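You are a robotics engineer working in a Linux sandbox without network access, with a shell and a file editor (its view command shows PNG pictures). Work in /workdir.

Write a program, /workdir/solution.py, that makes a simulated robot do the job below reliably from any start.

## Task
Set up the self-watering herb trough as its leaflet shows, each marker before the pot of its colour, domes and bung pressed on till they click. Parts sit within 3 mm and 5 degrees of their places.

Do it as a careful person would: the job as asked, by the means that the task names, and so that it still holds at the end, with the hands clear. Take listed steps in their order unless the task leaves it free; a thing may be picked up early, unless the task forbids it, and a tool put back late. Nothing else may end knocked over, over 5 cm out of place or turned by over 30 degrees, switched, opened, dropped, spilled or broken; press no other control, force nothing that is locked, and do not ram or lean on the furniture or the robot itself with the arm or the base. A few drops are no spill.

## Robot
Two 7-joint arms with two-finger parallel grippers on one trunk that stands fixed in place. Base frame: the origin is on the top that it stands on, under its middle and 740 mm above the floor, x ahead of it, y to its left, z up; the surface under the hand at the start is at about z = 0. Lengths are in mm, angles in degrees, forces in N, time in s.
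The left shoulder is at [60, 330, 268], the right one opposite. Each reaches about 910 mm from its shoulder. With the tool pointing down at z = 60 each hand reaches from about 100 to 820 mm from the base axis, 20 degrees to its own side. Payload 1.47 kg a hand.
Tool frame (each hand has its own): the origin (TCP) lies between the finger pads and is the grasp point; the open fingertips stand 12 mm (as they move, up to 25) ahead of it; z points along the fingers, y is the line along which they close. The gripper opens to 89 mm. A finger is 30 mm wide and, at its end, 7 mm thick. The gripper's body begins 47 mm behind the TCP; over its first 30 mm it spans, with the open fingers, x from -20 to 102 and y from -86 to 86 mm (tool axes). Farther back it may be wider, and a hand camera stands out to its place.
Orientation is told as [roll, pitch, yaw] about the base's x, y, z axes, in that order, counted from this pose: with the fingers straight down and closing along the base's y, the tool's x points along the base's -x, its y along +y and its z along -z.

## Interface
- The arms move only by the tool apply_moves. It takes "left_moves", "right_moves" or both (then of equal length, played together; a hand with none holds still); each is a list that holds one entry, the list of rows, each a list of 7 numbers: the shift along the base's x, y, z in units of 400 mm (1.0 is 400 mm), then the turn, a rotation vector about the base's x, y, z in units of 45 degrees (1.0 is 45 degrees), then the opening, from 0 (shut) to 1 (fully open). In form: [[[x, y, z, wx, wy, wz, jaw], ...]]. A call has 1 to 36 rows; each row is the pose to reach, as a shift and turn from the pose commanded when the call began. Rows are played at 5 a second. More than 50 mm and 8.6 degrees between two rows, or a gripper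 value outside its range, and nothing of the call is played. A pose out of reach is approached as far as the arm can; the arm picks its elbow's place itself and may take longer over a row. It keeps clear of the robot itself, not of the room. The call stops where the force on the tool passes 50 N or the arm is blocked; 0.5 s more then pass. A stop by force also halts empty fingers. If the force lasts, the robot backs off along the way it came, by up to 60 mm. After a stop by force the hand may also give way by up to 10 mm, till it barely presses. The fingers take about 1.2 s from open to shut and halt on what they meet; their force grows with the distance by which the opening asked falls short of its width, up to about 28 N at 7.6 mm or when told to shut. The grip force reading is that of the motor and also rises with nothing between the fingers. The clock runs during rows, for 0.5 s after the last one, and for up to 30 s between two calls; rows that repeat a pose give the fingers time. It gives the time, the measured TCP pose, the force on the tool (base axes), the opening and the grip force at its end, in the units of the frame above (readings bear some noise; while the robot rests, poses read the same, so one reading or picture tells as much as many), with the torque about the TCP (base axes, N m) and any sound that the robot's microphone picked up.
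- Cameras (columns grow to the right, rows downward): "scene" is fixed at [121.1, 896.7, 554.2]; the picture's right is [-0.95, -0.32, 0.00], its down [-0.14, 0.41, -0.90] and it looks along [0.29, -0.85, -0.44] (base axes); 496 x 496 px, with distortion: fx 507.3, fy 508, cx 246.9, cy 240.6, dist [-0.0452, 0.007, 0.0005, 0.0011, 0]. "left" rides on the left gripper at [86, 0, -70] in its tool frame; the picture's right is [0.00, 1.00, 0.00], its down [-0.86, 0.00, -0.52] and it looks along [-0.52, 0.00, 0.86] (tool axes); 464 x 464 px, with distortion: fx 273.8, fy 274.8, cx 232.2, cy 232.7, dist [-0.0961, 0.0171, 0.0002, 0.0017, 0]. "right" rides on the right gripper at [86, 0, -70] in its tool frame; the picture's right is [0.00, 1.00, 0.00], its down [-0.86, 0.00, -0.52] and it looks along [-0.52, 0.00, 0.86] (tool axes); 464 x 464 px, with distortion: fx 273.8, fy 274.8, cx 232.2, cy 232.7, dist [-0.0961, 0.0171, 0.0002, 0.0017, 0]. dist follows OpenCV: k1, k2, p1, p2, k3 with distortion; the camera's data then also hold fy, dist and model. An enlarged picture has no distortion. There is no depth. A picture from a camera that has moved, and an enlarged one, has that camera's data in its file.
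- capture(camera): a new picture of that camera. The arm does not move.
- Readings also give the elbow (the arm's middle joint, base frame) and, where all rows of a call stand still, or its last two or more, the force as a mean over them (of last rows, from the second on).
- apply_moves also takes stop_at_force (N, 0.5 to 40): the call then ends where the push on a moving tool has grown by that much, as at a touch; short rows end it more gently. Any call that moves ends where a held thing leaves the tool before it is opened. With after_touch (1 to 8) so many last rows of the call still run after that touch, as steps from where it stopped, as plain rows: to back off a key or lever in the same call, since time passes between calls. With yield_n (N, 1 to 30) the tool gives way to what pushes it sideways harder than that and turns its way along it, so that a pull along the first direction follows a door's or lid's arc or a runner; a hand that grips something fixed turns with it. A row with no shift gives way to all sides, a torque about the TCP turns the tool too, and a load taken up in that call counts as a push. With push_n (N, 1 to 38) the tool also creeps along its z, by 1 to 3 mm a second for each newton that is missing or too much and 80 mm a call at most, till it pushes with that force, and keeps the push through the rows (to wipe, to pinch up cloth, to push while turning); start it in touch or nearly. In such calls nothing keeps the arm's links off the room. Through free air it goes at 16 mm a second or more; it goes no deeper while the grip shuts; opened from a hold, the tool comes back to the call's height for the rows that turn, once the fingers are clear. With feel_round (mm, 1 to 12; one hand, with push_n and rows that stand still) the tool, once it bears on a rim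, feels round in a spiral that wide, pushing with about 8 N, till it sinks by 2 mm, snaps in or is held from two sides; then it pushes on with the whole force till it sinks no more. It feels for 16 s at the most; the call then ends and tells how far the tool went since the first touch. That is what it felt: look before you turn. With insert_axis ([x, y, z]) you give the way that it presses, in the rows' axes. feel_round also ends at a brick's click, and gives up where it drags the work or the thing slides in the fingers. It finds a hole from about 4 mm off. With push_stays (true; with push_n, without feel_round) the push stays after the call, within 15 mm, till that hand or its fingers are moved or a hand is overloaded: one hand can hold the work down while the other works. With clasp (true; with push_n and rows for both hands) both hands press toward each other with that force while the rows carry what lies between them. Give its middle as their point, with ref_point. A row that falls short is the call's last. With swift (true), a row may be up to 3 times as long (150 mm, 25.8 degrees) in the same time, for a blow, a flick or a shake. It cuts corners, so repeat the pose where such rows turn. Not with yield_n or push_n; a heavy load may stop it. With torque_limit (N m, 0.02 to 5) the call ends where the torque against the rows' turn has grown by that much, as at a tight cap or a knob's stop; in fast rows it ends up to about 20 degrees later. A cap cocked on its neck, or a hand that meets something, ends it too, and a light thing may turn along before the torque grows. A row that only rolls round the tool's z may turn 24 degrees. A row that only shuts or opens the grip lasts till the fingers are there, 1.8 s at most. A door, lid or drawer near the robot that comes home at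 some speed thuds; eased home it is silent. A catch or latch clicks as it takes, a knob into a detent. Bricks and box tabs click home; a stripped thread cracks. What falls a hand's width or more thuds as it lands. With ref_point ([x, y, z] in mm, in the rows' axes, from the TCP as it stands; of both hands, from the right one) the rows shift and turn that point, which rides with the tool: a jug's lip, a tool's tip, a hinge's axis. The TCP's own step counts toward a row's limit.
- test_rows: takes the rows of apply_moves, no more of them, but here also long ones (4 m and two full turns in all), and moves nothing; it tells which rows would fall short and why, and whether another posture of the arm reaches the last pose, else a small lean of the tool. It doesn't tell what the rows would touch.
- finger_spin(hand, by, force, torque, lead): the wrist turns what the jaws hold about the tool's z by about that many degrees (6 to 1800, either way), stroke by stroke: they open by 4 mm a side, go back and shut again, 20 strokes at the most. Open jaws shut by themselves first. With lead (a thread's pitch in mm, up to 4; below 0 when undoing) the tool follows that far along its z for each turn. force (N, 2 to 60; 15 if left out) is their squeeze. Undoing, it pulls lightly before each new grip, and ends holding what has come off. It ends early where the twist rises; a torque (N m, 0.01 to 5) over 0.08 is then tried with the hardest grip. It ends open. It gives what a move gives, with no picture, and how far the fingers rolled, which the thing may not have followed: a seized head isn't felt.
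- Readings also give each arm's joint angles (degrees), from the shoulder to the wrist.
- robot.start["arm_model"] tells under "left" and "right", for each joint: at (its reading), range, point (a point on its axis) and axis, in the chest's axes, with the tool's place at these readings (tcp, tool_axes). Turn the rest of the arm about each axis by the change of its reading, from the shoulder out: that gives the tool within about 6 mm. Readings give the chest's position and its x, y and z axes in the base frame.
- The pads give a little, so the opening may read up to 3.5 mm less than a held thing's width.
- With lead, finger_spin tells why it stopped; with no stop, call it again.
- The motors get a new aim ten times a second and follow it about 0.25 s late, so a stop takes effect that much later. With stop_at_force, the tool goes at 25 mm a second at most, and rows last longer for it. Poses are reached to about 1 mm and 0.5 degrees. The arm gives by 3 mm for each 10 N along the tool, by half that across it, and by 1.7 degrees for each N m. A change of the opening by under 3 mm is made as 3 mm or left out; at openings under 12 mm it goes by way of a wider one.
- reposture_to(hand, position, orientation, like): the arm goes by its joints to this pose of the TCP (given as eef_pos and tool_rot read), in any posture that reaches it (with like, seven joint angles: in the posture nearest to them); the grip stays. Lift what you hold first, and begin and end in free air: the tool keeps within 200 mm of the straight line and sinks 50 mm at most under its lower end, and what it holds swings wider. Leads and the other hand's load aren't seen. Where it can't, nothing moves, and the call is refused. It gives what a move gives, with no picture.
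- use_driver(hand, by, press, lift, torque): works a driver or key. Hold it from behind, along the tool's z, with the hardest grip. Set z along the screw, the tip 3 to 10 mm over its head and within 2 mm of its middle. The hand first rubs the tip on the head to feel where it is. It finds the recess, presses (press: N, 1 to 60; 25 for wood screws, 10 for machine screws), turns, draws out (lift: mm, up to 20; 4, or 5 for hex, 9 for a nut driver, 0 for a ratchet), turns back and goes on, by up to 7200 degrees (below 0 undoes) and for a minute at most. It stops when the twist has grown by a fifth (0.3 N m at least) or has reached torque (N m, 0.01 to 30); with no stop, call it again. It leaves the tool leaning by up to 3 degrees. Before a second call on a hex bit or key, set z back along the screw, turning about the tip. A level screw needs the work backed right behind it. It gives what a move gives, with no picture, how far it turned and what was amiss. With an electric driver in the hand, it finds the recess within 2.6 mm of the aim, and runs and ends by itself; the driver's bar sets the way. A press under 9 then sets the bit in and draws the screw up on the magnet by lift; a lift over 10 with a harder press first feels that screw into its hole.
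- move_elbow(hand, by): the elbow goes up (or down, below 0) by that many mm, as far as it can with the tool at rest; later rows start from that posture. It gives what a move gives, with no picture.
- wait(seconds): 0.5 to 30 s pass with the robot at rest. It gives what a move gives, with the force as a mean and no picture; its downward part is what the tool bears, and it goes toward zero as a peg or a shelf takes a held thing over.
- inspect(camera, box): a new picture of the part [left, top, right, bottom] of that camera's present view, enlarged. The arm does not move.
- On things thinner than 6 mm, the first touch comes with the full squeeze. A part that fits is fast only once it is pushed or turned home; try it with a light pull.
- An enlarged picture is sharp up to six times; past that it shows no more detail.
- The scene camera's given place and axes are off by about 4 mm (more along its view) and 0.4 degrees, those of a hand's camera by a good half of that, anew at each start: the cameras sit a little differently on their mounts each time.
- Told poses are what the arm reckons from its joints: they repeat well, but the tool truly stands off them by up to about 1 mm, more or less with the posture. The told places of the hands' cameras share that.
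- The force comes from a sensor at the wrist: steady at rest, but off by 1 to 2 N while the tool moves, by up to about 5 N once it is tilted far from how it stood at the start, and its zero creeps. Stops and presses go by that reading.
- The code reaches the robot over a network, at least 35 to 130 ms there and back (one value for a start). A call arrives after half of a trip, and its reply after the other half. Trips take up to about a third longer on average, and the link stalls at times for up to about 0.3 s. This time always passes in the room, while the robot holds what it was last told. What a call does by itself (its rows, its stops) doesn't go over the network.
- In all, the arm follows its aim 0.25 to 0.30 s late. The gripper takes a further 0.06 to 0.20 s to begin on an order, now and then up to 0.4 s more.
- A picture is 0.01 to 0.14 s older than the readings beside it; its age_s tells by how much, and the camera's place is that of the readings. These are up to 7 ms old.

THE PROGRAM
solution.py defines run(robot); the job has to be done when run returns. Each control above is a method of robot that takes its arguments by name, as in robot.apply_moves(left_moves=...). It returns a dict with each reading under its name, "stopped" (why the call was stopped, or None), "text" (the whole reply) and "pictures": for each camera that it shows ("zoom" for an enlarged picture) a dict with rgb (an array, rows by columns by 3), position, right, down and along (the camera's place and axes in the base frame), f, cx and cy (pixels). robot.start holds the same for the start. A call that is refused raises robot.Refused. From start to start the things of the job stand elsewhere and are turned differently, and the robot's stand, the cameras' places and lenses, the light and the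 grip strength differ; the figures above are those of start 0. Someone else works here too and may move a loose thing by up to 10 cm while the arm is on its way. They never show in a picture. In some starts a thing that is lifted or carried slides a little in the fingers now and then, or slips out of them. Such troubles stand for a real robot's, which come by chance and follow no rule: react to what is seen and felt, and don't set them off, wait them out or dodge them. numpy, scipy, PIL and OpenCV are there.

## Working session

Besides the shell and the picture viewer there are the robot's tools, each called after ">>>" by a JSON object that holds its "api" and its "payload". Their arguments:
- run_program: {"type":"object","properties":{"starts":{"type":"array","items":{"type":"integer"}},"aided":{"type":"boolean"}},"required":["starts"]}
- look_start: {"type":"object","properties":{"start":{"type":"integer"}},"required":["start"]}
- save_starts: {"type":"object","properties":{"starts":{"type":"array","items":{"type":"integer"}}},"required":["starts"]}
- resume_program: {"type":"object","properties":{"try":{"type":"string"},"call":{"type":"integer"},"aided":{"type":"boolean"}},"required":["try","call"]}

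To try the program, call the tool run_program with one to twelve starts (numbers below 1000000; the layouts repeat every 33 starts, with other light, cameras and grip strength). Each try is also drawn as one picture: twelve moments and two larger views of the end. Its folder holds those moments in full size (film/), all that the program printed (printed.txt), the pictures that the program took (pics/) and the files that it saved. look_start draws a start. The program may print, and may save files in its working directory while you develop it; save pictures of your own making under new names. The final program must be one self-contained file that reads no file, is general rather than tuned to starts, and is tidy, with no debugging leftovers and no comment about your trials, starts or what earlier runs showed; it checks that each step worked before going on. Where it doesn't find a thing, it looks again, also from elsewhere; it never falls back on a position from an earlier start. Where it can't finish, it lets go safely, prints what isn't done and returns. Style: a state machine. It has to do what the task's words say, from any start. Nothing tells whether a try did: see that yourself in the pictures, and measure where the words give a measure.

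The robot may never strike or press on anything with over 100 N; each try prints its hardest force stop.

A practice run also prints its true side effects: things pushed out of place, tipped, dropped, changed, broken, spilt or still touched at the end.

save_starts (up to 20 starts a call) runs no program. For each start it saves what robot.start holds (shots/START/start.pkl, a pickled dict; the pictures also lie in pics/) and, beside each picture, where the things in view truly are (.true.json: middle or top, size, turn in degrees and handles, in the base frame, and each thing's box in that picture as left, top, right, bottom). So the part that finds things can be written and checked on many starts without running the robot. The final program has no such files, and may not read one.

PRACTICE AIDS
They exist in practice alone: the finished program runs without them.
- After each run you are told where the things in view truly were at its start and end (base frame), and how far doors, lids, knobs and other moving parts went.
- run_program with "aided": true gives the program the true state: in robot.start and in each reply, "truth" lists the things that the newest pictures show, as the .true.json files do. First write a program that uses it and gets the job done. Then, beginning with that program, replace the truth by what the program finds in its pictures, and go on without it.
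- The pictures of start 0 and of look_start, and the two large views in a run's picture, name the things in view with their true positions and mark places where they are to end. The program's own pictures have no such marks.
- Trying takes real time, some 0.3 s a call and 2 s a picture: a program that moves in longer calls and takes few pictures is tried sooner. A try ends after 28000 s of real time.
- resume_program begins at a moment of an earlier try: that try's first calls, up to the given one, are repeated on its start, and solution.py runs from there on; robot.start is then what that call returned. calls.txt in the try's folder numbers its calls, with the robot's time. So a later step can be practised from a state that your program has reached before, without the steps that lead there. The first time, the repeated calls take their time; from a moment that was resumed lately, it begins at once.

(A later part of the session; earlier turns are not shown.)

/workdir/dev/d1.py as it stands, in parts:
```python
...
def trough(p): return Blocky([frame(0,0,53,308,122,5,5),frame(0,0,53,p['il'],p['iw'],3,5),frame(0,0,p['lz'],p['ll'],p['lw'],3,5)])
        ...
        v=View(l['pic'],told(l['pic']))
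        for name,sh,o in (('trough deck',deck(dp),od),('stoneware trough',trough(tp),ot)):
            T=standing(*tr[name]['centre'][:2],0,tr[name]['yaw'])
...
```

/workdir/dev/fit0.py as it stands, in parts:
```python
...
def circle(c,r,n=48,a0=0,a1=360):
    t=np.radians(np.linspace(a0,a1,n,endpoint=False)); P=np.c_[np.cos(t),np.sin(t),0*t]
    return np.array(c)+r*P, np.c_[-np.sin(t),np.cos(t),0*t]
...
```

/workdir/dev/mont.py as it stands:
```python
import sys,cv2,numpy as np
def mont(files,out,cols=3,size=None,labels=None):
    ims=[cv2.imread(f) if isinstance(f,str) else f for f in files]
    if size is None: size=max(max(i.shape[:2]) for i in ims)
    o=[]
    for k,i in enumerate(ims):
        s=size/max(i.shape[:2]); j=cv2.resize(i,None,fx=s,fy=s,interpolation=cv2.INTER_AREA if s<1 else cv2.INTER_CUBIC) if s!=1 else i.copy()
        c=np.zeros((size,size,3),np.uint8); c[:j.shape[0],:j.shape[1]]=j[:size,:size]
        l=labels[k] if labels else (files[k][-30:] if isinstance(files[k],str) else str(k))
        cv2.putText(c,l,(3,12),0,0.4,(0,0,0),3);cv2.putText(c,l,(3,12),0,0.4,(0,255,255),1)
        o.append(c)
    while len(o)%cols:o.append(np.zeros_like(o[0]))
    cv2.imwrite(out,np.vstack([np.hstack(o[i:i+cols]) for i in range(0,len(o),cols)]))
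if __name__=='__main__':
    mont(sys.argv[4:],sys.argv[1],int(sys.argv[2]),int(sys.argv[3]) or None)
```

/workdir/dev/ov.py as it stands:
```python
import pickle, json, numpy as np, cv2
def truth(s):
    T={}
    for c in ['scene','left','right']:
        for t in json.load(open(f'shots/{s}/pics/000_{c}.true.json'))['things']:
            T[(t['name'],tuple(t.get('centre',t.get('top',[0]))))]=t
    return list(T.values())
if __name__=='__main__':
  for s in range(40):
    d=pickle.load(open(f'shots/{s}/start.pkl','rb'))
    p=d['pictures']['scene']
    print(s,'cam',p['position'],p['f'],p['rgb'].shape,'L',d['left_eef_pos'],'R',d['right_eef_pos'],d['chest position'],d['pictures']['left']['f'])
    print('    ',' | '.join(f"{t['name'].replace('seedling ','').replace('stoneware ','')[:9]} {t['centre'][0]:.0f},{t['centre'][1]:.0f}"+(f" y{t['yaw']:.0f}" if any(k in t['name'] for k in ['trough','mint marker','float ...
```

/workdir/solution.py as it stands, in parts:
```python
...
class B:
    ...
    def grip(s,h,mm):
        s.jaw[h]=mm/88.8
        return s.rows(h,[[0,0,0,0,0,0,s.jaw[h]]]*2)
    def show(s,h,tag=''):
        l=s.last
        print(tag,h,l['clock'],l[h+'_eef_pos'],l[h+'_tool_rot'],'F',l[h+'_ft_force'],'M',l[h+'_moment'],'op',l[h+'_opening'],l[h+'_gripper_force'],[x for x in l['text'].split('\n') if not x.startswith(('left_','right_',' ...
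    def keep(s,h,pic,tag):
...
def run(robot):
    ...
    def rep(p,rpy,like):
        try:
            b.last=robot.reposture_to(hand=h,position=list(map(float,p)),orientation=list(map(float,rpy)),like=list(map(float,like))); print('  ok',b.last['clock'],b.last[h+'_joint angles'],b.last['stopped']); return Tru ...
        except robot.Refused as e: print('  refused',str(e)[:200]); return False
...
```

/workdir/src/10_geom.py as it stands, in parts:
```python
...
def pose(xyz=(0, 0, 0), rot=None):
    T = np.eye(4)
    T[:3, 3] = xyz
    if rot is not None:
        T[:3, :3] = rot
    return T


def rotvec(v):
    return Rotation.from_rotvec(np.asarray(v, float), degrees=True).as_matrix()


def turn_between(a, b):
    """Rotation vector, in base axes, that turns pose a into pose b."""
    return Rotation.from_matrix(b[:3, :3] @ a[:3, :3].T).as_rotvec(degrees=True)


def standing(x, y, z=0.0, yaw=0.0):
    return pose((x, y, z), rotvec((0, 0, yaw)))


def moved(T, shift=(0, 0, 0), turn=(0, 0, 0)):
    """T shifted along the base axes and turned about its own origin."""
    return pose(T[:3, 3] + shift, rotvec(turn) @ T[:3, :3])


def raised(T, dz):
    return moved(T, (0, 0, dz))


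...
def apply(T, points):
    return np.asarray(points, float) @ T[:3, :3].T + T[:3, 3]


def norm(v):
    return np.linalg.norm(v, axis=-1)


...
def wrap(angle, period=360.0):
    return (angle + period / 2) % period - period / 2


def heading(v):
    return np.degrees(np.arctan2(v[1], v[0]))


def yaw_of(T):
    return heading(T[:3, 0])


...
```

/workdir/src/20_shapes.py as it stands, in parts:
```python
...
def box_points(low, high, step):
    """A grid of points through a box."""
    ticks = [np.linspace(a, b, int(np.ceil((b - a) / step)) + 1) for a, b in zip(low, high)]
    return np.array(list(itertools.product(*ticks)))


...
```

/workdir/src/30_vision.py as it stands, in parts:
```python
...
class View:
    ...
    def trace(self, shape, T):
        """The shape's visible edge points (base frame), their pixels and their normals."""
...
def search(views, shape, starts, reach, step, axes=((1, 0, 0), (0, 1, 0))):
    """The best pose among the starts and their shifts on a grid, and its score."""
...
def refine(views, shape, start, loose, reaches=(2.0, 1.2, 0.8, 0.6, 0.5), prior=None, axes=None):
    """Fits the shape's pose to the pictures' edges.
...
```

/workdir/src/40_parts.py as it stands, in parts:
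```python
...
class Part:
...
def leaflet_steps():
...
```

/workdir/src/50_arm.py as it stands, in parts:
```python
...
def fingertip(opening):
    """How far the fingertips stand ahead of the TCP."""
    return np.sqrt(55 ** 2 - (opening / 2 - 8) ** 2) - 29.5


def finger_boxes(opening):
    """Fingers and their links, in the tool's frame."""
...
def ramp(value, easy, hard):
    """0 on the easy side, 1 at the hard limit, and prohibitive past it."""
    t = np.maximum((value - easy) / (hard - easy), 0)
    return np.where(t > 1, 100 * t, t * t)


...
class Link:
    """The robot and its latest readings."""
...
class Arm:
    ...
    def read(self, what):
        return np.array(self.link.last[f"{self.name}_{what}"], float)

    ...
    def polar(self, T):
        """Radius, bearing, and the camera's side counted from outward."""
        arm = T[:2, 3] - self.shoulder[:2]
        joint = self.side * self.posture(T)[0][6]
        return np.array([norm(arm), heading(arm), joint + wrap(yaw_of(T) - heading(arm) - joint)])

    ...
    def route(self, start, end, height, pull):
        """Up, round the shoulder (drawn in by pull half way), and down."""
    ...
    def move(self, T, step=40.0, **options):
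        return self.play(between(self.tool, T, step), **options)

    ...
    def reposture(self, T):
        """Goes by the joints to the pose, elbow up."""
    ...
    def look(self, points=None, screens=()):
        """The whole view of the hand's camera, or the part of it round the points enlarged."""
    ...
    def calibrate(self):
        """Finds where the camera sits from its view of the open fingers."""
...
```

```bash
cd /workdir; cat > src/60_plan.py <<'E'
# ---------------------------------------------------------------- room and grasps
# An obstacle is an upright prism: (pose, (half length, half width, corner radius, height)).

def hand_points(opening):
    """Points all over the hand, its camera and the wrist."""
    boxes = finger_boxes(opening)
    points = [box_points(low, high, 8 if high[2] > -10 else 14) for low, high in boxes]
    points += [box_points((64, -20, -95), (102, 20, -47), 14),
               box_points((-42, -64, -150), (64, 64, -80), 26),
               box_points((-36, -36, -290), (36, 36, -170), 40)]
    return np.vstack(points)


def part_points(kind):
    a, b, _, height = kind.size
    return box_points((-a, -b, 0), (a, b, height), 30)


def leaflet_prisms(T):
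    """The leaflet leans back on its stand: a flight of steps covers it."""
    return [(T @ standing(0, 8.5 * k), (210, 97 - 8.5 * k, 0, 33.2 * (k + 1))) for k in range(8)]


def trough_prisms(T):
    return ([(T, (154, 61, 5, LEDGE + PLATE))]
            + [(T @ standing(0, y), (154, 4.1, 0, RIM)) for y in (-56.9, 56.9)]
            + [(T @ standing(x, 0), (4.1, 61, 0, RIM)) for x in (-149.9, 149.9)])


class Room:
    def __init__(self, prisms):
        self.middle = np.array([T[:2, 3] for T, _ in prisms])[:, None]
        self.axes = np.array([rotvec((0, 0, yaw_of(T)))[:2, :2] for T, _ in prisms])
        sizes = np.array([size for _, size in prisms], float)
        self.core, self.corner = (sizes[:, :2] - sizes[:, 2:3])[:, None], sizes[:, 2:3]
        self.top = sizes[:, 3:] + np.array([[T[2, 3]] for T, _ in prisms])

    def crowding(self, points, easy, hard):
        """How hard the points are pressed for room."""
        beside = norm(np.maximum(np.abs((points[:, :2] - self.middle) @ self.axes) - self.core, 0))
        beside, above = beside - self.corner, points[:, 2] - self.top
        free = np.hypot(np.maximum(beside, 0), np.maximum(above, 0)).min(1)
        return float(ramp(free, easy, hard).sum())


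def best_route(arm, room, end, points):
    """The lowest and most direct way to the pose that keeps the points (tool frame) clear."""
    start, routes = arm.tool, []
    low = max(start[2, 3], end[2, 3])
    for extra, rise, pull in sorted((rise + pull, rise, pull) for rise in range(0, 260, 35)
                                    for pull in (0, 80, 180)):
        way = arm.route(start, end, low + rise, pull)
        level = [T for T in way if T[2, 3] > low + rise - 1]
        cost = max(room.crowding(apply(T, points), 30, 1) + 0.3 * arm.strain(T) for T in level)
        routes.append((cost + extra / 800, way))
        if min(cost for cost, _ in routes) <= extra / 800 + 0.02:
            break
    return min(routes, key=lambda route: route[0])[1]


def grasp_on(kind, facing, lean):
    """The tool's pose in the part's frame; facing is the side that the camera is on."""
    turn = rotvec((0, 0, facing)) @ rotvec((0, lean, 0)) @ DOWN
    tips = np.array(kind.hold) + UP * 12 * abs(np.sin(np.radians(lean)))
    return pose(tips - turn[:, 2] * fingertip(kind.width), turn)


@dataclass
class Plan:
    cost: float
    arm: Arm
    grasp: np.ndarray
    turn: float        # of the part in its seat

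    def target(self, seat):
        return seat @ standing(0, 0, 0, self.turn)


def plan_step(arms, room, part, seat):
    """Chooses the arm, the grasp and the part's turn in its seat."""
    kind, plans = part.kind, []
    facings = (90, 270) if kind is MARKER else range(0, 360, 15)
    taking, leaving = hand_points(kind.width + 16), hand_points(kind.width + 8)

    def cost(arm, T, points, rise):
        strain = max(arm.strain(T), arm.strain(raised(T, rise)))
        return strain + (room.crowding(apply(T, points), 14, 0.3) if strain < 50 else 0)

    for arm, lean in itertools.product(arms, (0, 10, 20, -12)):
        grasps = {f: grasp_on(kind, f, lean) for f in facings}
        take = {f: cost(arm, part.pose @ G, taking, 70) for f, G in grasps.items()}
        leave = {f: cost(arm, seat @ G, leaving, kind.travel + 60) for f, G in grasps.items()}
        if kind is MARKER:
            leave[90] += 1.0
        for a, b in itertools.product(facings, facings):
            if (b - a) % (kind.period or 15) == 0:
                T0, T1 = part.pose @ grasps[a], seat @ grasps[b]
                twist = abs(wrap(yaw_of(T0) - heading(T0[:2, 3] - arm.shoulder[:2]))) \
                    + abs(wrap(yaw_of(T1) - heading(T1[:2, 3] - arm.shoulder[:2])))
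                plans.append(Plan(take[a] + leave[b] + (lean / 20) ** 2 + twist / 2000,
                                  arm, grasps[a], b - a))
    return min(plans, key=lambda plan: plan.cost)


def plan_press(arms, room, top):
    """Chooses the arm and the pose in which its shut fingertips rest on the point."""
    points, options = hand_points(0), []
    for arm, lean, facing in itertools.product(arms, (0, 10, -10), range(0, 360, 15)):
        turn = rotvec((0, 0, facing)) @ rotvec((0, lean, 0)) @ DOWN
        T = pose(top - turn[:, 2] * fingertip(0), turn)
        cost = max(arm.strain(T), arm.strain(raised(T, 50))) + abs(lean) / 4
        options.append((cost + room.crowding(apply(T, points), 14, 0.3)
                        + abs(arm.polar(T)[2]) / 2000 + arm.polar(T)[0] / 5000, arm, T))
    return min(options, key=lambda option: option[0])[1:]


E
cat > src/80_job.py <<'E'
# ---------------------------------------------------------------- the job

def around(kind, T, margin):
    a, b, _, height = kind.size
    return apply(T, box_points((-a - margin, -b - margin, 0), (a + margin, b + margin, height), 400))


class Job:
    """A state machine: each state is a method that returns the next one."""

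    def __init__(self, robot):
        self.link = Link(robot)
        self.arms = [Arm(self.link, "left"), Arm(self.link, "right")]
        self.steps, self.parts, self.fixtures = leaflet_steps(), [], []
        self.trough = self.step = self.part = self.plan = self.arm = self.held = None

    # what is known

    def room(self, but=None):
        prisms = [(standing(*arm.shoulder[:2]), (62, 62, 62, 330)) for arm in self.arms]
        prisms += [(standing(0, 0), (60, 60, 60, 700))] + self.fixtures
        prisms += [(p.pose, p.kind.size) for p in self.parts
                   if p is not but and not (p.kind is DECK and p.seated)]
        return Room(prisms + (trough_prisms(self.trough.pose) if self.trough else []))

    @property
    def deck(self):
        return self.steps[0].part

    def seat(self):
        return (self.trough if self.step.kind is DECK else self.deck).pose @ self.step.seat

    # getting about

    def park(self, arm):
        T = arm.at(400, 45 * arm.side, 0, 400)
        if norm(arm.tool[:3, 3] - T[:3, 3]) > 20:
            arm.play(best_route(arm, self.room(), T, hand_points(arm.jaw)))
            arm.reposture(T)

    def bring(self, arm, T):
        for other in self.arms:
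            if other is not arm:
                self.park(other)
        points = hand_points(arm.jaw)
        if self.held is not None:
            points = np.vstack([points, apply(self.held, part_points(self.part.kind))])
        room = self.room(but=self.part if self.held is not None else None)
        return arm.play(best_route(arm, room, T, points))

    # seeing

    def sight(self, arm, part, focus=None, reach=6.0, screens=()):
        """Measures a part that stands about where it is thought to."""
        kind = part.kind
        views = [arm.look(points, screens) for points in focus or [around(kind, part.pose, reach + 2)]]
        turns = (0, -2, 2) if kind.period else (0,)
        T, score = search(views, kind.shape, [moved(part.pose, turn=(0, 0, t)) for t in turns], reach, 1.0)
        tilt = 1.0 if kind in (WICK, FLOAT, MARKER) else 0.2
        T, share = refine(views, kind.shape, T, (3, 3, 0.8, tilt, tilt, 3 if kind.period else 0))
        note("sight", kind, views, T, part.pose, score, share)
        if share > 0.4:
            part.pose = T
        return share > 0.4

    def sight_held(self):
        arm, kind = self.arm, self.part.kind
        tool = arm.tool
        guess = tool @ self.held
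        views = [arm.look(None if kind is DECK else around(kind, guess, 5))]
        T, score = search(views, kind.shape, [guess], 3, 0.75, tool[:3, [0, 2]].T)
        T, share = refine(views, kind.shape, T, (1.5, 0.4, 0.8, 0.5, 1.5, 1.0 if kind.period else 0),
                          prior=guess, axes=tool[:3, :3])
        note("held", kind, views, T, guess, score, share)
        if share > 0.4:
            self.held = inv(tool) @ T
        return share > 0.4

    # states

    def begin(self):
        for arm in sorted(self.arms, key=lambda arm: -arm.side * arm.tool[1, 3]):
            arm.reposture(arm.at(400, 45 * arm.side, 0, 400))
            arm.grip(JAW)
            note("calibrated", arm.calibrate(), inv(MOUNT) @ arm.mount)
        return self.survey

    def choose(self):
        self.step = next((step for step in self.steps if step.part is None), None)
        if self.step is None or self.step.tries >= 1:
            return self.finish
        self.step.tries += 1
        loose = [p for p in self.parts if p.kind is self.step.kind and p.herb == self.step.herb
                 and not p.seated]
        options = [(plan_step(self.arms, self.room(but=p), p, self.seat()), p) for p in loose]
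        self.plan, self.part = min(options, key=lambda option: option[0].cost)
        self.arm = self.plan.arm
        return self.locate

    def locate(self):
        arm, part = self.arm, self.part
        arm.jaw = min(part.kind.width + 16, JAW) if part.kind is not DECK else JAW
        self.bring(arm, raised(part.pose @ self.plan.grasp, 170 if part.kind is DECK else 65))
        if not self.sight(arm, part, [None] if part.kind is DECK else None):
            return self.finish
        return self.take

    def take(self):
        arm, part, kind = self.arm, self.part, self.part.kind
        arm.jaw = min(kind.width + 16, JAW)
        T = standing(*part.pose[:3, 3], yaw_of(part.pose)) @ self.plan.grasp
        if not kind.period:
            T = moved(T, (*(apply(part.pose, kind.hold) - apply(T @ inv(self.plan.grasp), kind.hold))[:2], 0))
        arm.move(raised(T, kind.size[3] - kind.hold[2] + 6))
        if arm.move(T, stop_at_force=8):
            return self.finish
        width = arm.grip(kind.width - 9)
        self.held = inv(arm.tool) @ part.pose
        self.held[1, 3] -= apply(self.held, kind.hold)[1]
        arm.move(raised(T, 25), 8, settle=0)
        arm.move(raised(T, 70))
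        self.sight_held()
        return self.carry

    def carry(self):
        kind = self.part.kind
        self.bring(self.arm, raised(self.plan.target(self.seat()) @ inv(self.held), kind.travel + 55))
        return self.aim

    def aim(self):
        arm, kind = self.arm, self.part.kind
        self.sight_held()
        screens = [(kind.shape, arm.tool @ self.held)]
        if kind is DECK:
            self.sight(arm, self.trough, [None], screens=screens)
        else:
            spot = self.deck.pose @ standing(*self.step.seat[:2, 3], PLATE)
            screens += [(p.kind.shape, p.pose) for p in self.parts if p.seated and p is not self.deck]
            self.sight(arm, self.deck, [apply(spot, box_points((-45, -45, 0), (45, 45, 0), 90))], screens=screens)
        return self.insert

    def insert(self):
        arm, kind = self.arm, self.part.kind
        target = self.plan.target(self.seat())
        T = target @ inv(self.held)
        arm.move(raised(T, kind.travel + 6))
        arm.move(raised(T, -4), 2.5, stop_at_force=7)
        note("in", inv(target) @ arm.tool @ self.held)
        if (arm.tool @ self.held)[2, 3] - target[2, 3] > max(kind.travel - 4, 4):
            arm.play([arm.tool], push_n=10, feel_round=4, insert_axis=[0, 0, -1])
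            note("in", inv(target) @ arm.tool @ self.held)
        return self.release

    def release(self):
        arm, kind = self.arm, self.part.kind
        self.part.pose, self.held = self.plan.target(self.seat()), None
        arm.grip(kind.width + 8)
        arm.move(raised(arm.tool, 65), 20)
        self.part.seated, self.step.part = True, self.part
        self.sight(arm, self.part, [None] if kind is DECK else None)
        return self.press if kind.clicks else self.choose

    def press(self):
        part = self.part
        arm, T = plan_press(self.arms, self.room(but=part), apply(part.pose, (0, 0, part.kind.size[3])))
        arm.jaw = 0
        self.bring(arm, raised(T, 20))
        arm.move(raised(T, -5), 3, stop_at_force=4)
        for force in (12, 22, 30, 38):
            arm.play([arm.tool] * 6, push_n=force)
            note("pressed", inv(T) @ arm.tool)
            if "click" in self.link.last["text"]:
                break
        arm.move(raised(T, 50))
        return self.choose

    def finish(self):
        for arm in self.arms:
            arm.grip(JAW)
            self.park(arm)
        return None


def run(robot):
    state = Job(robot).begin
    while state:
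        state = state()
E
cat > dev/hooks.py <<'E'


# ======== dev hooks
import pickle, time, traceback
np.set_printoptions(precision=2,suppress=True,linewidth=220)
LOG=[]; MOVES=[]; OV=[]; _L=[None]
def _draw(v,items):
    im=np.ascontiguousarray(v.rgb[:,:,::-1]).copy()
    for sh,T,c in items:
        for u in v.trace(sh,T)[1]: cv2.circle(im,tuple(int(x) for x in u*8),5,c,-1,cv2.LINE_AA,3)
    return im
def _d(a,b): return f"{a[:3,3]-b[:3,3]} {turn_between(b,a)}"
def note(tag,*a):
    if tag in('sight','held'):
        kind,views,T,guess,score,share=a
        for v in views:
            im=_draw(v,[(kind.shape,T,(255,0,255))]); cv2.putText(im,f"{len(OV)} {tag} {kind.name} {score:.2f} {share:.2f}",(3,14),0,.5,(0,255,255),1)
            cv2.imwrite(f'ov_{len(OV):03d}.jpg',im); OV.append(0)
        LOG.append(dict(tag=tag,kind=kind.name,n=len(OV)-1,T=T,guess=guess,views=[(v.picture,v.camera,[(next((k.name for k in KINDS_ if k.shape is s),None) or s.boxes,t) for s,t in v.screens]) for v in views]))
        print(f"   {tag} {kind.name} #{len(OV)-1} at {T[:3,3]} d {_d(T,guess)} sc {score:.2f} sh {share:.2f}")
    else: print('  ',tag,*[_d(x,np.eye(4)) if getattr(x,'shape',0)==(4,4) else x for x in a])
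KINDS_=[TROUGH,DECK,WICK,FLOAT,BUNG,POT,MARKER,DOME]
_play=Arm.play
def play(self,poses,settle=2,**o):
    poses=list(poses); s=self.tool; r=_play(self,poses,settle,**o); l=self.link.last
    MOVES.append((self.name,s,poses[-1],self.tool,o,r,self.read('ft_force'),self.read('moment'),self.read('joint angles')))
    extra=[x for x in l['text'].split('\n') if not x.startswith(('left_','right_','chest','clock')) and 'joints allow' not in x and x.strip()]
    if VERBOSE or r or extra or o: print(f"     {self.name[0]} {l['clock']} n{len(poses)} {o or ''} err {_d(self.tool,poses[-1])} F {self.read('ft_force')} M {self.read('moment')} op {self.read('opening')} {self.read('gripper_force')}",*extra)
    return r
Arm.play=play
NAMES={'stoneware trough':TROUGH,'trough deck':DECK,'wick stick':WICK,'level float':FLOAT,'filler bung':BUNG,'seedling dome':DOME}
def true_survey(self):
    things={}
    for arm in self.arms:
        arm.jaw=0
        for b in (45,0,-40):
            arm.play(arm.route(arm.tool,arm.at(430,b*arm.side,0,400),400,0))
            r=self.link.robot.capture(camera=arm.name)
            LOG.append(dict(tag='survey',hand=arm.name,pic=r['pictures'][arm.name],camera=arm.tool@arm.mount,tool=arm.tool,truth=r['truth']))
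            for t in r['truth']: things[t['name'],tuple(t['centre'])]=t
        self.park(arm)
    for t in things.values():
        T=standing(*t['centre'][:2],t['foot_top_z'][0],t['yaw']); n=t['name']
        if 'leaflet' in n: self.fixtures+=leaflet_prisms(T); continue
        kind=NAMES.get(n) or (POT if n.endswith('seedling pot') else MARKER if n.endswith('marker') else None)
        if kind is None: print('other',t); continue
        p=Part(kind,T,n.split()[0] if kind in(POT,MARKER) else '')
        if kind is TROUGH: p.pose=standing(*T[:3,3],wrap(t['yaw']+90,180)-90); self.trough=p
        else: self.parts.append(p)
    print('parts',len(self.parts),'fixtures',len(self.fixtures))
    return self.choose
if AIDED: Job.survey=true_survey
def run(robot):
    job=Job(robot); state=job.begin; t0=time.time()
    try:
        while state:
            name=state.__name__; state=state()
            if name=='choose' and state.__name__!='finish' and job.plan:
                G=job.plan.grasp; print(f"== {job.step} t={job.link.last['clock']} {job.arm.name} cost {job.plan.cost:.2f} lean {np.degrees(np.arcsin(-G[2,0])):.0f} polar {job.arm.polar(job.part.pose@G).round()} {job.arm.polar(job.plan.target(job.seat())@G).round()} q {job.arm.read('joint angles').round()}")
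            elif VERBOSE: print('  ->',state and state.__name__)
    except Exception: print(traceback.format_exc())
    pickle.dump(LOG,open('log.pkl','wb')); pickle.dump(MOVES,open('moves.pkl','wb'))
    print('.\n'*TAILPAD+'real',round(time.time()-t0),'done',[str(s) for s in job.steps if s.part is None])
E
cat > dev/build.sh <<'E'
#!/bin/bash
# usage: build.sh AIDED VERBOSE [extra.py]
cd /workdir; cat src/[0-9]*.py > solution.py
echo -e "\nAIDED=$1; VERBOSE=$2; TAILPAD=0" >> solution.py; cat dev/hooks.py $3 >> solution.py; python -m py_compile solution.py
E
chmod +x dev/build.sh; dev/build.sh 1 1
cat > /tmp/a.py <<'E'
import sys,time; sys.path.insert(0,'/workdir/dev')
from dv import *
from ov import truth
NAMES={'stoneware trough':TROUGH,'trough deck':DECK,'wick stick':WICK,'level float':FLOAT,'filler bung':BUNG,'seedling dome':DOME}
for s in map(int,sys.argv[1:]):
    class R: start=pickle.load(open(f'shots/{s}/start.pkl','rb'))
    J=Job(R); t0=time.time()
    for t in truth(s):
        T=standing(*t['centre'][:2],t['foot_top_z'][0],t['yaw']); n=t['name']
        if 'leaflet' in n: J.fixtures+=leaflet_prisms(T); continue
        kind=NAMES.get(n) or (POT if n.endswith('seedling pot') else MARKER if n.endswith('marker') else None)
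        if kind is None: continue
        p=Part(kind,T,n.split()[0] if kind in(POT,MARKER) else '')
        if kind is TROUGH: p.pose=standing(*T[:3,3],wrap(t['yaw']+90,180)-90); J.trough=p
        else: J.parts.append(p)
    out=[]
    for st in J.steps:
        J.step=st; loose=[p for p in J.parts if p.kind is st.kind and p.herb==st.herb and not p.seated]
        if not loose: continue
        pl,p=min([(plan_step(J.arms,J.room(but=p),p,J.seat()),p) for p in loose],key=lambda o:o[0].cost)
        G=pl.grasp; a=pl.arm.polar(p.pose@G); b=pl.arm.polar(pl.target(J.seat())@G)
        if pl.cost>1.3: out.append(f"{st} {pl.arm.name[0]} c{pl.cost:.1f} l{np.degrees(np.arcsin(-G[2,0])):.0f} {a[0]:.0f}/{a[2]:.0f}>{b[0]:.0f}/{b[2]:.0f}")
        p.pose=pl.target(J.seat()); p.seated=True; st.part=p
    print(s,len(J.fixtures),round(time.time()-t0),' | '.join(out),flush=True)
E
cp /tmp/a.py dev/plantest.py; python dev/plantest.py $(seq 0 32)
```

```text
0 0 10 bung l c1.4 l-0 623/2>492/57
1 8 10 bung r c1.4 l-0 338/1>308/-66
2 0 10 bung r c2.1 l10 419/-11>170/14
3 0 9 bung r c1.7 l10 211/2>396/-35
4 0 9 bung r c1.8 l10 416/21>174/-1 | thyme marker r c2.0 l10 310/37>168/-23
5 0 10 bung r c1.8 l10 249/-7>189/-45 | thyme marker r c2.3 l10 147/5>234/107
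6 0 9 bung l c1.8 l-12 722/2>504/6 | thyme marker r c102.5 l10 210/38>192/9
7 0 10 bung r c1.4 l-0 446/-7>253/-59 | basil marker r c1.6 l-0 187/27>450/104
8 8 11 bung r c1.4 l-0 477/-9>406/-51
9 0 10 bung l c1.4 l-0 494/-0>365/46
10 0 11 bung r c1.4 l-0 300/-4>280/-15
11 0 8 bung r c1.4 l-0 436/1>343/-52
12 0 10 bung r c1.4 l-0 303/-2>448/-31
13 0 10 bung r c1.4 l-0 480/7>255/-64
14 0 11 bung r c1.6 l-0 303/4>216/7 | mint marker r c1.5 l10 187/20>222/150 | thyme marker r c1.6 l-0 223/40>198/-10
15 0 11 bung l c1.4 l-0 380/37>369/64
16 0 10 bung r c1.7 l10 599/4>203/38 | mint marker r c5.6 l-12 159/96>178/161 | thyme marker r c2.0 l10 239/-86>168/7
17 0 9 bung l c1.4 l-0 404/47>459/55
18 8 12 bung r c1.4 l-0 307/-7>462/-68 | basil marker l c2.3 l10 549/66>149/5
19 0 11 bung r c1.6 l-0 396/-3>217/-7
20 0 11 bung r c1.4 l-0 403/40>271/-68
21 8 12 bung l c1.7 l-0 539/136>551/71
22 0 10 bung r c1.4 l-0 460/-1>254/5
23 0 11 bung r c1.9 l10 182/-6>232/6
24 0 10 bung r c1.7 l10 416/-2>207/19 | mint marker r c209.5 l20 142/-86>229/-33 | thyme marker r c1.9 l-0 221/-89>189/-15
25 0 11 bung l c1.4 l-0 645/1>509/63
26 8 12 bung r c1.4 l-0 269/1>260/-14
27 0 10 bung r c1.6 l-0 434/-2>214/-12
28 0 10 bung l c2.1 l10 695/108>521/74
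29 0 11 bung r c1.4 l-0 494/3>244/-12
30 0 9 bung r c1.7 l10 208/2>357/-15
31 0 10 bung r c1.4 l-0 257/4>315/-30
32 8 12 
```

>>> {"api": "run_program", "payload": {"starts": [0], "aided": true}}

```text
start 0: the program ran to its end; ended at 208 s after 112 calls; force stops 0; side effects: none; picture: runs/011_start0/film.png
truly, at the start (base frame, mm): stoneware trough middle [341.0, 26.0, 27.0], turned -91.0 degrees; trough deck middle [480.0, 25.0, 10.0], turned -90.0 degrees; wick stick middle [181.0, 304.0, 39.0], turned -82.0 degrees; basil seedling pot middle [440.0, 335.0, 38.0], turned 117.0 degrees; basil marker middle [202.0, -347.0, 29.0], turned -78.0 degrees; wick stick middle [188.0, 254.0, 39.0], turned -82.0 degrees; mint seedling pot middle [567.0, 421.0, 38.0], turned -94.0 degrees; mint marker middle [170.0, -190.0, 29.0], turned -78.0 degrees; wick stick middle [195.0, 205.0, 39.0], turned -82.0 degrees; thyme seedling pot middle [193.0, 14.0, 38.0], turned 31.0 degrees; thyme marker middle [186.0, -268.0, 29.0], turned -78.0 degrees; level float middle [202.0, 155.0, 48.0], turned -82.0 degrees; seedling dome middle [339.0, -506.0, 32.0], turned -49.0 degrees; seedling dome middle [289.0, -384.0, 32.0], turned 27.0 degrees; seedling dome middle [568.0, -304.0, 32.0], turned -156.0 degrees; filler bung middle [425.0, -175.0, 11.0], turned -22.0 degrees
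truly, at the end (base frame, mm): stoneware trough middle [342.0, 26.0, 27.0], turned -90.0 degrees; trough deck middle [342.0, 26.0, 50.0], turned -90.0 degrees; wick stick middle [181.0, 304.0, 39.0], turned -82.0 degrees; basil seedling pot middle [440.0, 335.0, 38.0], turned 117.0 degrees; basil marker middle [202.0, -347.0, 29.0], turned -78.0 degrees; wick stick middle [188.0, 254.0, 39.0], turned -82.0 degrees; mint seedling pot middle [567.0, 421.0, 38.0], turned -94.0 degrees; mint marker middle [170.0, -190.0, 29.0], turned -78.0 degrees; wick stick middle [195.0, 205.0, 39.0], turned -82.0 degrees; thyme seedling pot middle [193.0, 14.0, 38.0], turned 31.0 degrees; thyme marker middle [186.0, -268.0, 29.0], turned -78.0 degrees; level float middle [369.0, -91.0, 51.0], turned -100.0 degrees; seedling dome middle [339.0, -506.0, 32.0], turned -49.0 degrees; seedling dome middle [289.0, -384.0, 32.0], turned 27.0 degrees; seedling dome middle [568.0, -304.0, 32.0], turned -156.0 degrees; filler bung middle [425.0, -175.0, 11.0], turned -22.0 degrees
ool changed by as much as was asked; the commanded pose now lies on the row's line, as far along as the tool got
   in [ 0.12 -0.92 39.89] [ 0.01 -0.14 -0.23]
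     r 189.5 n1 {'push_n': 10, 'feel_round': 4, 'insert_axis': [0, 0, -1]} err [  1.6  -0.4 -40.1] [-0.34  0.36 -0.3 ] F [-2.6 -2.8  9. ] M [-0.16  0.18 -0.02] op 12.0 19.6 the right tool went since the first touch: [0.2, -0.5, -1.3]
   in [ 0.61  0.42 -0.18] [-0.24 -0.57 -0.53]
  -> release
     r 191.3 n1  err [-0.1  0.   0. ] [-0.07  0.07  0.1 ] F [0.  0.1 0. ] M [-0.01 -0.01  0.  ] op 20.0 0.2
     r 193.1 n4  err [-0.7  0.8 -3.1] [ 0.63 -0.37 -0.  ] F [0.  0.3 0.2] M [-0.04 -0.01 -0.01] op 20.0 0.1
   sight float #24 at [366.79 -91.07   5.84] d [2.06 1.09 2.11] [ 0.24 -0.02  0.  ] sc 0.50 sh 0.62
  -> choose
== bung t=193.1 left cost 1.31 lean -0 polar [623. -54.   2.] [492. -58.  58.] q [-43. -14.  -2. 103.  -0.  91.   0.]
     r 199.1 n21  err [ 0.12 -0.65 -0.4 ] [ 0.21  0.07 -0.  ] F [-0.1  0.8  0.1] M [-0.11 -0.02  0.  ] op 20.0 0.0
Traceback (most recent call last):
  File "solution.py", line 977, in run
    name=state.__name__; state=state()
                               ~~~~~^^
  File "solution.py", line 834, in locate
    self.bring(arm, raised(part.pose @ self.plan.grasp, 170 if part.kind is DECK else 65))
    ~~~~~~~~~~^^^^^^^^^^^^^^^^^^^^^^^^^^^^^^^^^^^^^^^^^^^^^^^^^^^^^^^^^^^^^^^^^^^^^^^^^^^^
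  File "solution.py", line 780, in bring
    return arm.play(best_route(arm, room, T, points))
           ~~~~~~~~^^^^^^^^^^^^^^^^^^^^^^^^^^^^^^^^^^
  File "solution.py", line 945, in play
    poses=list(poses); s=self.tool; r=_play(self,poses,settle,**o); l=self.link.last
                                      ~~~~~^^^^^^^^^^^^^^^^^^^^^^^
  File "solution.py", line 563, in play
    stopped = self.link.call("apply_moves", **{f"{self.name}_moves": [rows]}, **options)["stopped"]
              ~~~~~~~~~~~~~~^^^^^^^^^^^^^^^^^^^^^^^^^^^^^^^^^^^^^^^^^^^^^^^^^^^^^^^^^^^^
  File "solution.py", line 476, in call
    self.last = getattr(self.robot, control)(**arguments)
                ~~~~~~~~~~~~~~~~~~~~~~~~~~~~^^^^^^^^^^^^^
Refused: row 1 steps farther than a row can; nothing moved

real 197 done ['bung', 'basil pot', 'mint pot', 'thyme pot', 'basil marker', 'mint marker', 'thyme marker', 'dome', 'dome', 'dome']
```

```bash
cd /workdir; cut -c1-330 runs/011_start0/printed.txt | head -90; ls runs/011_start0 | head -50
```

```text
     l 4.7 n1  err [ 0.3 -0.2 -0.1] [-0.  -0.  -0.2] F [ 0.1 -0.3  0.1] M [0.06 0.03 0.  ] op 88.8 0.0
   calibrated True [-0.87 -0.2   0.16] [-0.01 -0.04 -0.11]
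     r 9.7 n1  err [0.  0.1 0.1] [-0.07  0.07  0.2 ] F [0.1 0.6 0.6] M [-0.08  0.01  0.  ] op 88.8 0.1
   calibrated True [ 0.34 -1.44  8.27] [-0.12 -0.18 -0.03]
  -> true_survey
     l 13.2 n3  err [ 0.18 -0.14  0.1 ] [-0.07  0.07 -0.  ] F [ 0.1 -0.2  0.2] M [0.03 0.01 0.  ] op 0.0 18.4
     l 16.2 n10  err [0.33 0.21 0.2 ] [ 0.  -0.2  0.3] F [0.2 0.  0.2] M [ 0.    0.04 -0.01] op 0.0 17.4
     l 19.3 n10  err [ 0.03 -0.39 -0.1 ] [ 0.29 -0.12 -0.4 ] F [0.  0.2 0.4] M [-0.02  0.    0.  ] op 0.0 17.7
     l 24.6 n21  err [-0.51  0.47  0.2 ] [ 0.07 -0.21 -0.  ] F [-0.1  0.3  0.2] M [-0.03 -0.01  0.01] op 0.0 17.9
     r 28.2 n3  err [-0.19  0.27  0.  ] [ 0.    0.28 -0.1 ] F [0.3 0.4 0.2] M [-0.05  0.04  0.  ] op 0.0 23.2
     r 31.3 n10  err [ 0.47 -0.39  0.4 ] [ 0.2 -0.1 -0.2] F [0.2 0.4 0.6] M [-0.06  0.03  0.  ] op 0.0 23.0
     r 34.4 n10  err [-0.43  0.31 -0.8 ] [ 0.05 -0.22 -0.  ] F [-0.2  0.2  0.5] M [-0.02 -0.03  0.  ] op 0.0 22.8
     r 39.7 n21  err [-0.38 -0.45  0.2 ] [0.21 0.21 0.  ] F [0.3 0.3 0.4] M [-0.03  0.04  0.  ] op 0.0 22.7
parts 15 fixtures 0
  -> choose
== deck t=40.5 left cost 0.65 lean -0 polar [517. -33.  18.] [407. -43.  27.] q [-42. -14.  -2. 103.  -0.  90.   0.]
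     l 48.1 n24  err [ 0.5   0.1  -0.21] [ 0.15  0.17 -0.  ] F [-0.2 -0.1 -0.2] M [-0.01 -0.01  0.01] op 88.8 0.1
   sight deck #0 at [480.06  23.59  -0.32] d [ 0.06 -1.41 -0.32] [-0.12  0.03 -0.03] sc 0.90 sh 0.96
  -> take
     l 50.1 n4  err [-0.18  0.21 -0.29] [0.   0.   0.03] F [ 0.2 -0.4  0. ] M [0.06 0.04 0.  ] op 70.0 0.2
     l 51.7 n1 {'stop_at_force': 8} err [ 0.52 -0.19  0.31] [0.   0.   0.03] F [-0.2  0.2 -0.1] M [-0.02 -0.01  0.02] op 70.0 0.1
     l 53.5 n1  err [0.  0.  0.1] [ 0.1  -0.03  0.  ] F [0.1 0.1 0.1] M [-0.07  0.02 -0.01] op 52.0 27.6
     l 54.9 n4  err [-0.38  0.51  0.21] [ 0.1  -0.03  0.03] F [-0.2 -0.1 -2.1] M [ 0.06 -0.06  0.  ] op 52.0 27.5
     l 56.3 n2  err [-0.28 -0.29 -0.69] [-0.04  0.22 -0.07] F [-0.1  0.1 -1.8] M [ 0.06 -0.03  0.  ] op 52.0 27.9
   held deck #1 at [479.18  23.34  68.48] d [ 0.1  -0.08 -0.22] [0.01 0.02 0.01] sc 0.87 sh 0.92
  -> carry
     l 58.6 n6  err [0.28 0.3  0.6 ] [-0.31 -0.3  -0.02] F [-0.2  0.1 -2.1] M [ 0.04 -0.06  0.01] op 52.0 27.5
  -> aim
   held deck #2 at [341.4   26.18 108.61] d [-0.05  0.04 -0.04] [ 0.01  0.   -0.02] sc 0.86 sh 0.91
   sight trough #3 at [340.53  25.49  -0.93] d [-0.47 -0.51 -0.93] [-0.05 -0.07  0.11] sc 0.87 sh 0.96
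  -> insert
     l 60.3 n2  err [-0.25 -0.35  0.1 ] [ 0.11  0.29 -0.04] F [-0.1 -0.3 -1.9] M [ 0.1  -0.05 -0.01] op 52.0 28.0
     l 63.1 n10 {'stop_at_force': 7} err [ 0.45 -0.85  4.6 ] [ 0.01  0.32 -0.14] F [-0.6 -0.2 -1.8] M [ 0.06 -0.1  -0.01] op 52.0 27.6 stopped in row 11 (left hand): the force on the tool changed by as much as was asked; the commanded pose now lies on the row's line, as far along as the tool got
   in [0.8  0.22 0.67] [-0.32  0.01 -0.14]
  -> release
     l 64.7 n1  err [0.1 0.1 0. ] [0. 0. 0.] F [-0.1 -0.3  0.4] M [ 0.04 -0.01  0.  ] op 62.0 0.1
     l 66.5 n4  err [-0.1  0.  -0.4] [-0.03 -0.1  -0.  ] F [-0.1  0.1  0.3] M [ 0.01 -0.01  0.  ] op 62.0 0.0
   sight deck #4 at [341.06  24.2   39.64] d [ 0.57 -1.33  0.57] [-0.14 -0.04 -0.19] sc 0.87 sh 0.86
  -> choose
== wick t=66.5 right cost 0.08 lean -0 polar [552.  76.   7.] [544.  57.   2.] q [-43. -13.  -2. 102.  -0.  91.   0.]
     l 74.6 n27  err [-0.41  0.07  0.5 ] [-0.14 -0.14 -0.2 ] F [-0.1  0.2  0.3] M [-0.02  0.    0.01] op 62.0 0.1
     r 86.0 n44  err [ -0.9   -0.2  157.31] [ 0.  -0.   0.4] F [-0.2  0.3 -0.3] M [-0.04 -0.03  0.  ] op 30.0 0.0 right hand out of reach, approached as far as the arm can: row 5 (row 5: the arm would meet the other arm; short by 31.0 mm and 0.0 degrees)
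   sight wick #5 at [193.04 202.4    4.91] d [-1.96 -2.6  -0.09] [-2.32  0.3   0.  ] sc 0.60 sh 0.83
  -> take
     r 86.9 n6  err [  0.99   0.25 202.5 ] [0.   0.   0.39] F [-0.2  0.1 -0.1] M [-0.02 -0.04  0.  ] op 30.0 0.1 right hand out of reach, approached as far as the arm can: row 1 (row 1: the arm would meet the other arm; short by 34.0 mm and 0.0 degrees)
     r 87.7 n6 {'stop_at_force': 8} err [  0.99   0.25 222.5 ] [0.   0.   0.39] F [-0.3  0.2 -0.2] M [-0.04 -0.05  0.  ] op 30.0 0.0 right hand out of reach, approached as far as the arm can: row 1 (row 1: the arm would meet the other arm; short by 37.0 mm and 0.0 degrees)
     r 89.3 n1  err [0. 0. 0.] [0. 0. 0.] F [-0.2 -0.1 -0.2] M [ 0.02 -0.03  0.  ] op 4.0 0.1
     r 90.3 n25  err [  0.79   0.75 188.7 ] [0.   0.   0.39] F [0.  0.1 0.4] M [-0.02  0.    0.  ] op 4.0 0.0 right hand out of reach, approached as far as the arm can: row 2 (row 2: the arm would meet the other arm; short by 7.0 mm and 0.0 degrees)
     r 91.1 n4  err [  0.69   0.75 143.5 ] [0.   0.   0.39] F [-0.3  0.1  0.2] M [-0.01 -0.06  0.  ] op 4.0 0.2 right hand out of reach, approached as far as the arm can: row 1 (row 1: the arm would meet the other arm; short by 36.0 mm and 0.0 degrees)
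   held wick #6 at [193.09 200.83  -1.62] d [-0.6  -1.96  2.47] [ 0.04 -0.25  0.  ] sc 0.47 sh 0.68
  -> carry
     r 94.2 n9  err [ 0.79 -0.27  0.1 ] [-0.06  0.02  0.08] F [0.  0.2 0.1] M [-0.03 -0.01 -0.01] op 4.0 0.0
  -> aim
   held wick #7 at [359.06 127.37 102.13] d [ 1.34  2.16 -0.29] [-1.58  0.9  -0.  ] sc -0.12 sh 0.15
   sight deck #8 at [340.31  25.99  40.26] d [-0.75  1.79  0.61] [ 0.09 -0.07  0.34] sc 0.88 sh 0.98
  -> insert
     r 96.0 n2  err [-0.88 -0.8  -0.28] [ 0.24 -0.03 -0.16] F [ 0.   0.1 -0.2] M [-0.02  0.01  0.  ] op 4.0 0.0
     r 101.4 n22 {'stop_at_force': 7} err [0.32 0.6  0.62] [-0.17 -0.13 -0.17] F [-0.2  0.5 -0.2] M [-0.07 -0.04 -0.01] op 4.0 0.0
   in [ 0.01  1.06 -3.4 ] [ 0.17 -0.13 -0.17]
  -> release
     r 103.0 n1  err [0. 0. 0.] [-0.05 -0.09 -0.  ] F [-0.3  0.1 -0.1] M [ 0.   -0.04  0.  ] op 22.0 0.0
     r 104.7 n4  err [-0.2 -0.2 -0.5] [0. 0. 0.] F [-0.1  0.2 -0.1] M [-0.03 -0.01 -0.01] op 22.0 0.1
   sight wick #9 at [356.93 130.25   3.71] d [ 1.19  2.51 -1.41] [-1.05  0.97  0.  ] sc 0.42 sh 0.37
  -> choose
== wick t=104.7 right cost 0.05 lean -0 polar [598.  78. -10.] [481.  52.   7.] q [ 16.  16.  50.  81. -12.  86.   6.]
     r 108.3 n11  err [ 14.6   -8.2  216.11] [ 0.22  0.02 -0.7 ] F [ 0.   0.5 -0.1] M [-0.07 -0.01 -0.01] op 30.0 0.1 right hand out of reach, approached as far as the arm can: row 6 (row 6: the arm would meet the other arm; short by 17.0 mm and 1.0 degrees)
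   sight wick #10 at [184.53 252.73   4.65] d [-3.47 -1.27 -0.35] [-1.62  1.22 -0.  ] sc 0.57 sh 0.82
  -> take
     r 109.2 n7  err [ 17.24  -8.33 261.66] [ 0.22  0.02 -0.72] F [-0.5  0.5 -0.2] M [-0.07 -0.08 -0.01] op 30.0 0.1 right hand out of reach, approached as far as the arm can: row 1 (row 1: the arm would meet the other arm; short by 37.0 mm and 0.0 degrees)
     r 110.0 n8 {'stop_at_force': 8} err [ 17.24  -8.33 281.76] [ 0.22  0.02 -0.72] F [ 0.   0.7 -0.3] M [-0.09 -0.01  0.  ] op 30.0 0.1 right hand out of reach, approached as far as the arm can: row 1 (row 1: the arm would meet the other arm; short by 35.0 mm and 0.0 degrees)
     r 111.6 n1  err [ 0.   0.  -0.1] [0. 0. 0.] F [ 0.   0.7 -0.3] M [-0.09 -0.01  0.  ] op 6.0 0.1
     r 112.6 n33  err [ 16.04  -7.73 248.26] [ 0.22  0.02 -0.72] F [-0.2  0.2  0. ] M [-0.02 -0.03  0.  ] op 6.0 0.0 right hand out of reach, approached as far as the arm can: row 2 (row 2: the arm would meet the other arm; short by 7.0 mm and 0.0 degrees)
     r 113.5 n6  err [ 16.24  -7.63 203.46] [ 0.22  0.02 -0.72] F [0.2 0.5 0. ] M [-0.06  0.03  0.  ] op 6.0 0.0 right hand out of reach, approached as far as the arm can: row 1 (row 1: the arm would meet the other arm; short by 34.0 mm and 0.0 degrees)
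   held wick #11 at [199.8  249.97  -3.65] d [-0.87  3.71 -0.07] [-2.35  1.43  0.01] sc 0.14 sh 0.37
  -> carry
     r 115.2 n11  err [-144.03  204.17  -48.74] [-1.35  1.71  8.84] F [-0.1  0.3  0. ] M [-0.03 -0.02 -0.01] op 6.0 0.0 right hand out of reach, approached as far as the arm can: row 2 (row 2: the arm is stretched; short by 13.0 mm and 0.0 degrees)
  -> aim
   held wick #12 at [200.46 250.5   54.1 ] d [ 1.14  4.56 -0.22] [-1.72  0.38  0.01] sc 0.01 sh 0.31
   sight deck #13 at [340.17  25.98  38.4 ] d [-0.14 -0.01 -1.86] [ 0.    0.28 -0.06] sc 0.87 sh 0.98
  -> insert
     r 118.1 n7  err [-0.28 -0.5   0.85] [-0.08  0.13  0.19] F [-0.2  0.2 -0.3] M [-0.02 -0.04 -0.01] op 6.0 0.0
     r 123.6 n22 {'stop_at_force': 7} err [ 0.22 -0.4  -0.55] [ 0.02 -0.28 -0.32] F [-0.4  0.3  0. ] M [-0.04 -0.06 -0.01] op 6.0 0.0
   in [ 0.26  2.07 -4.51] [ 0.28  0.03 -0.32]
  -> release
     r 125.2 n1  err [0. 0. 0.] [0. 0. 0.] F [-0.4  0.1  0. ] M [-0.01 -0.07 -0.01] op 22.0 0.1
     r 127.0 n4  err [ 0.3  0.2 -0.2] [0. 0. 0.] F [-0.2  0.5  0. ] M [-0.08 -0.03 -0.01] op 22.0 0.0
   sight wick #14 at [355.06  53.24   3.99] d [0.62 3.52 0.66] [0.36 0.85 0.  ] sc 0.43 sh 0.35
  -> choose
== wick t=127.0 right cost 0.16 lean -0 polar [646.  79. -86.] [421.  46.  -2.] q [10. -1. 42. 86.  0. 92. -6.]
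     r 130.9 n18  err [ 76.1  -81.3  274.81] [-0.04 -0.81 22.  ] F [-0.2 -0.2  0.4] M [ 0.03 -0.05  0.  ] op 30.0 0.1 right hand out of reach, approached as far as the arm can: row 8 (row 8: the arm is stretched; short by 11.0 mm and 2.0 degrees)
calls.txt
film
film.png
log.pkl
moves.pkl
ov_000.jpg
ov_001.jpg
ov_002.jpg
ov_003.jpg
ov_004.jpg
ov_005.jpg
ov_006.jpg
ov_007.jpg
ov_008.jpg
ov_009.jpg
ov_010.jpg
ov_011.jpg
ov_012.jpg
ov_013.jpg
ov_014.jpg
ov_015.jpg
ov_016.jpg
ov_017.jpg
ov_018.jpg
ov_019.jpg
ov_020.jpg
ov_021.jpg
ov_022.jpg
ov_023.jpg
ov_024.jpg
pics
printed.txt
solution.py
```

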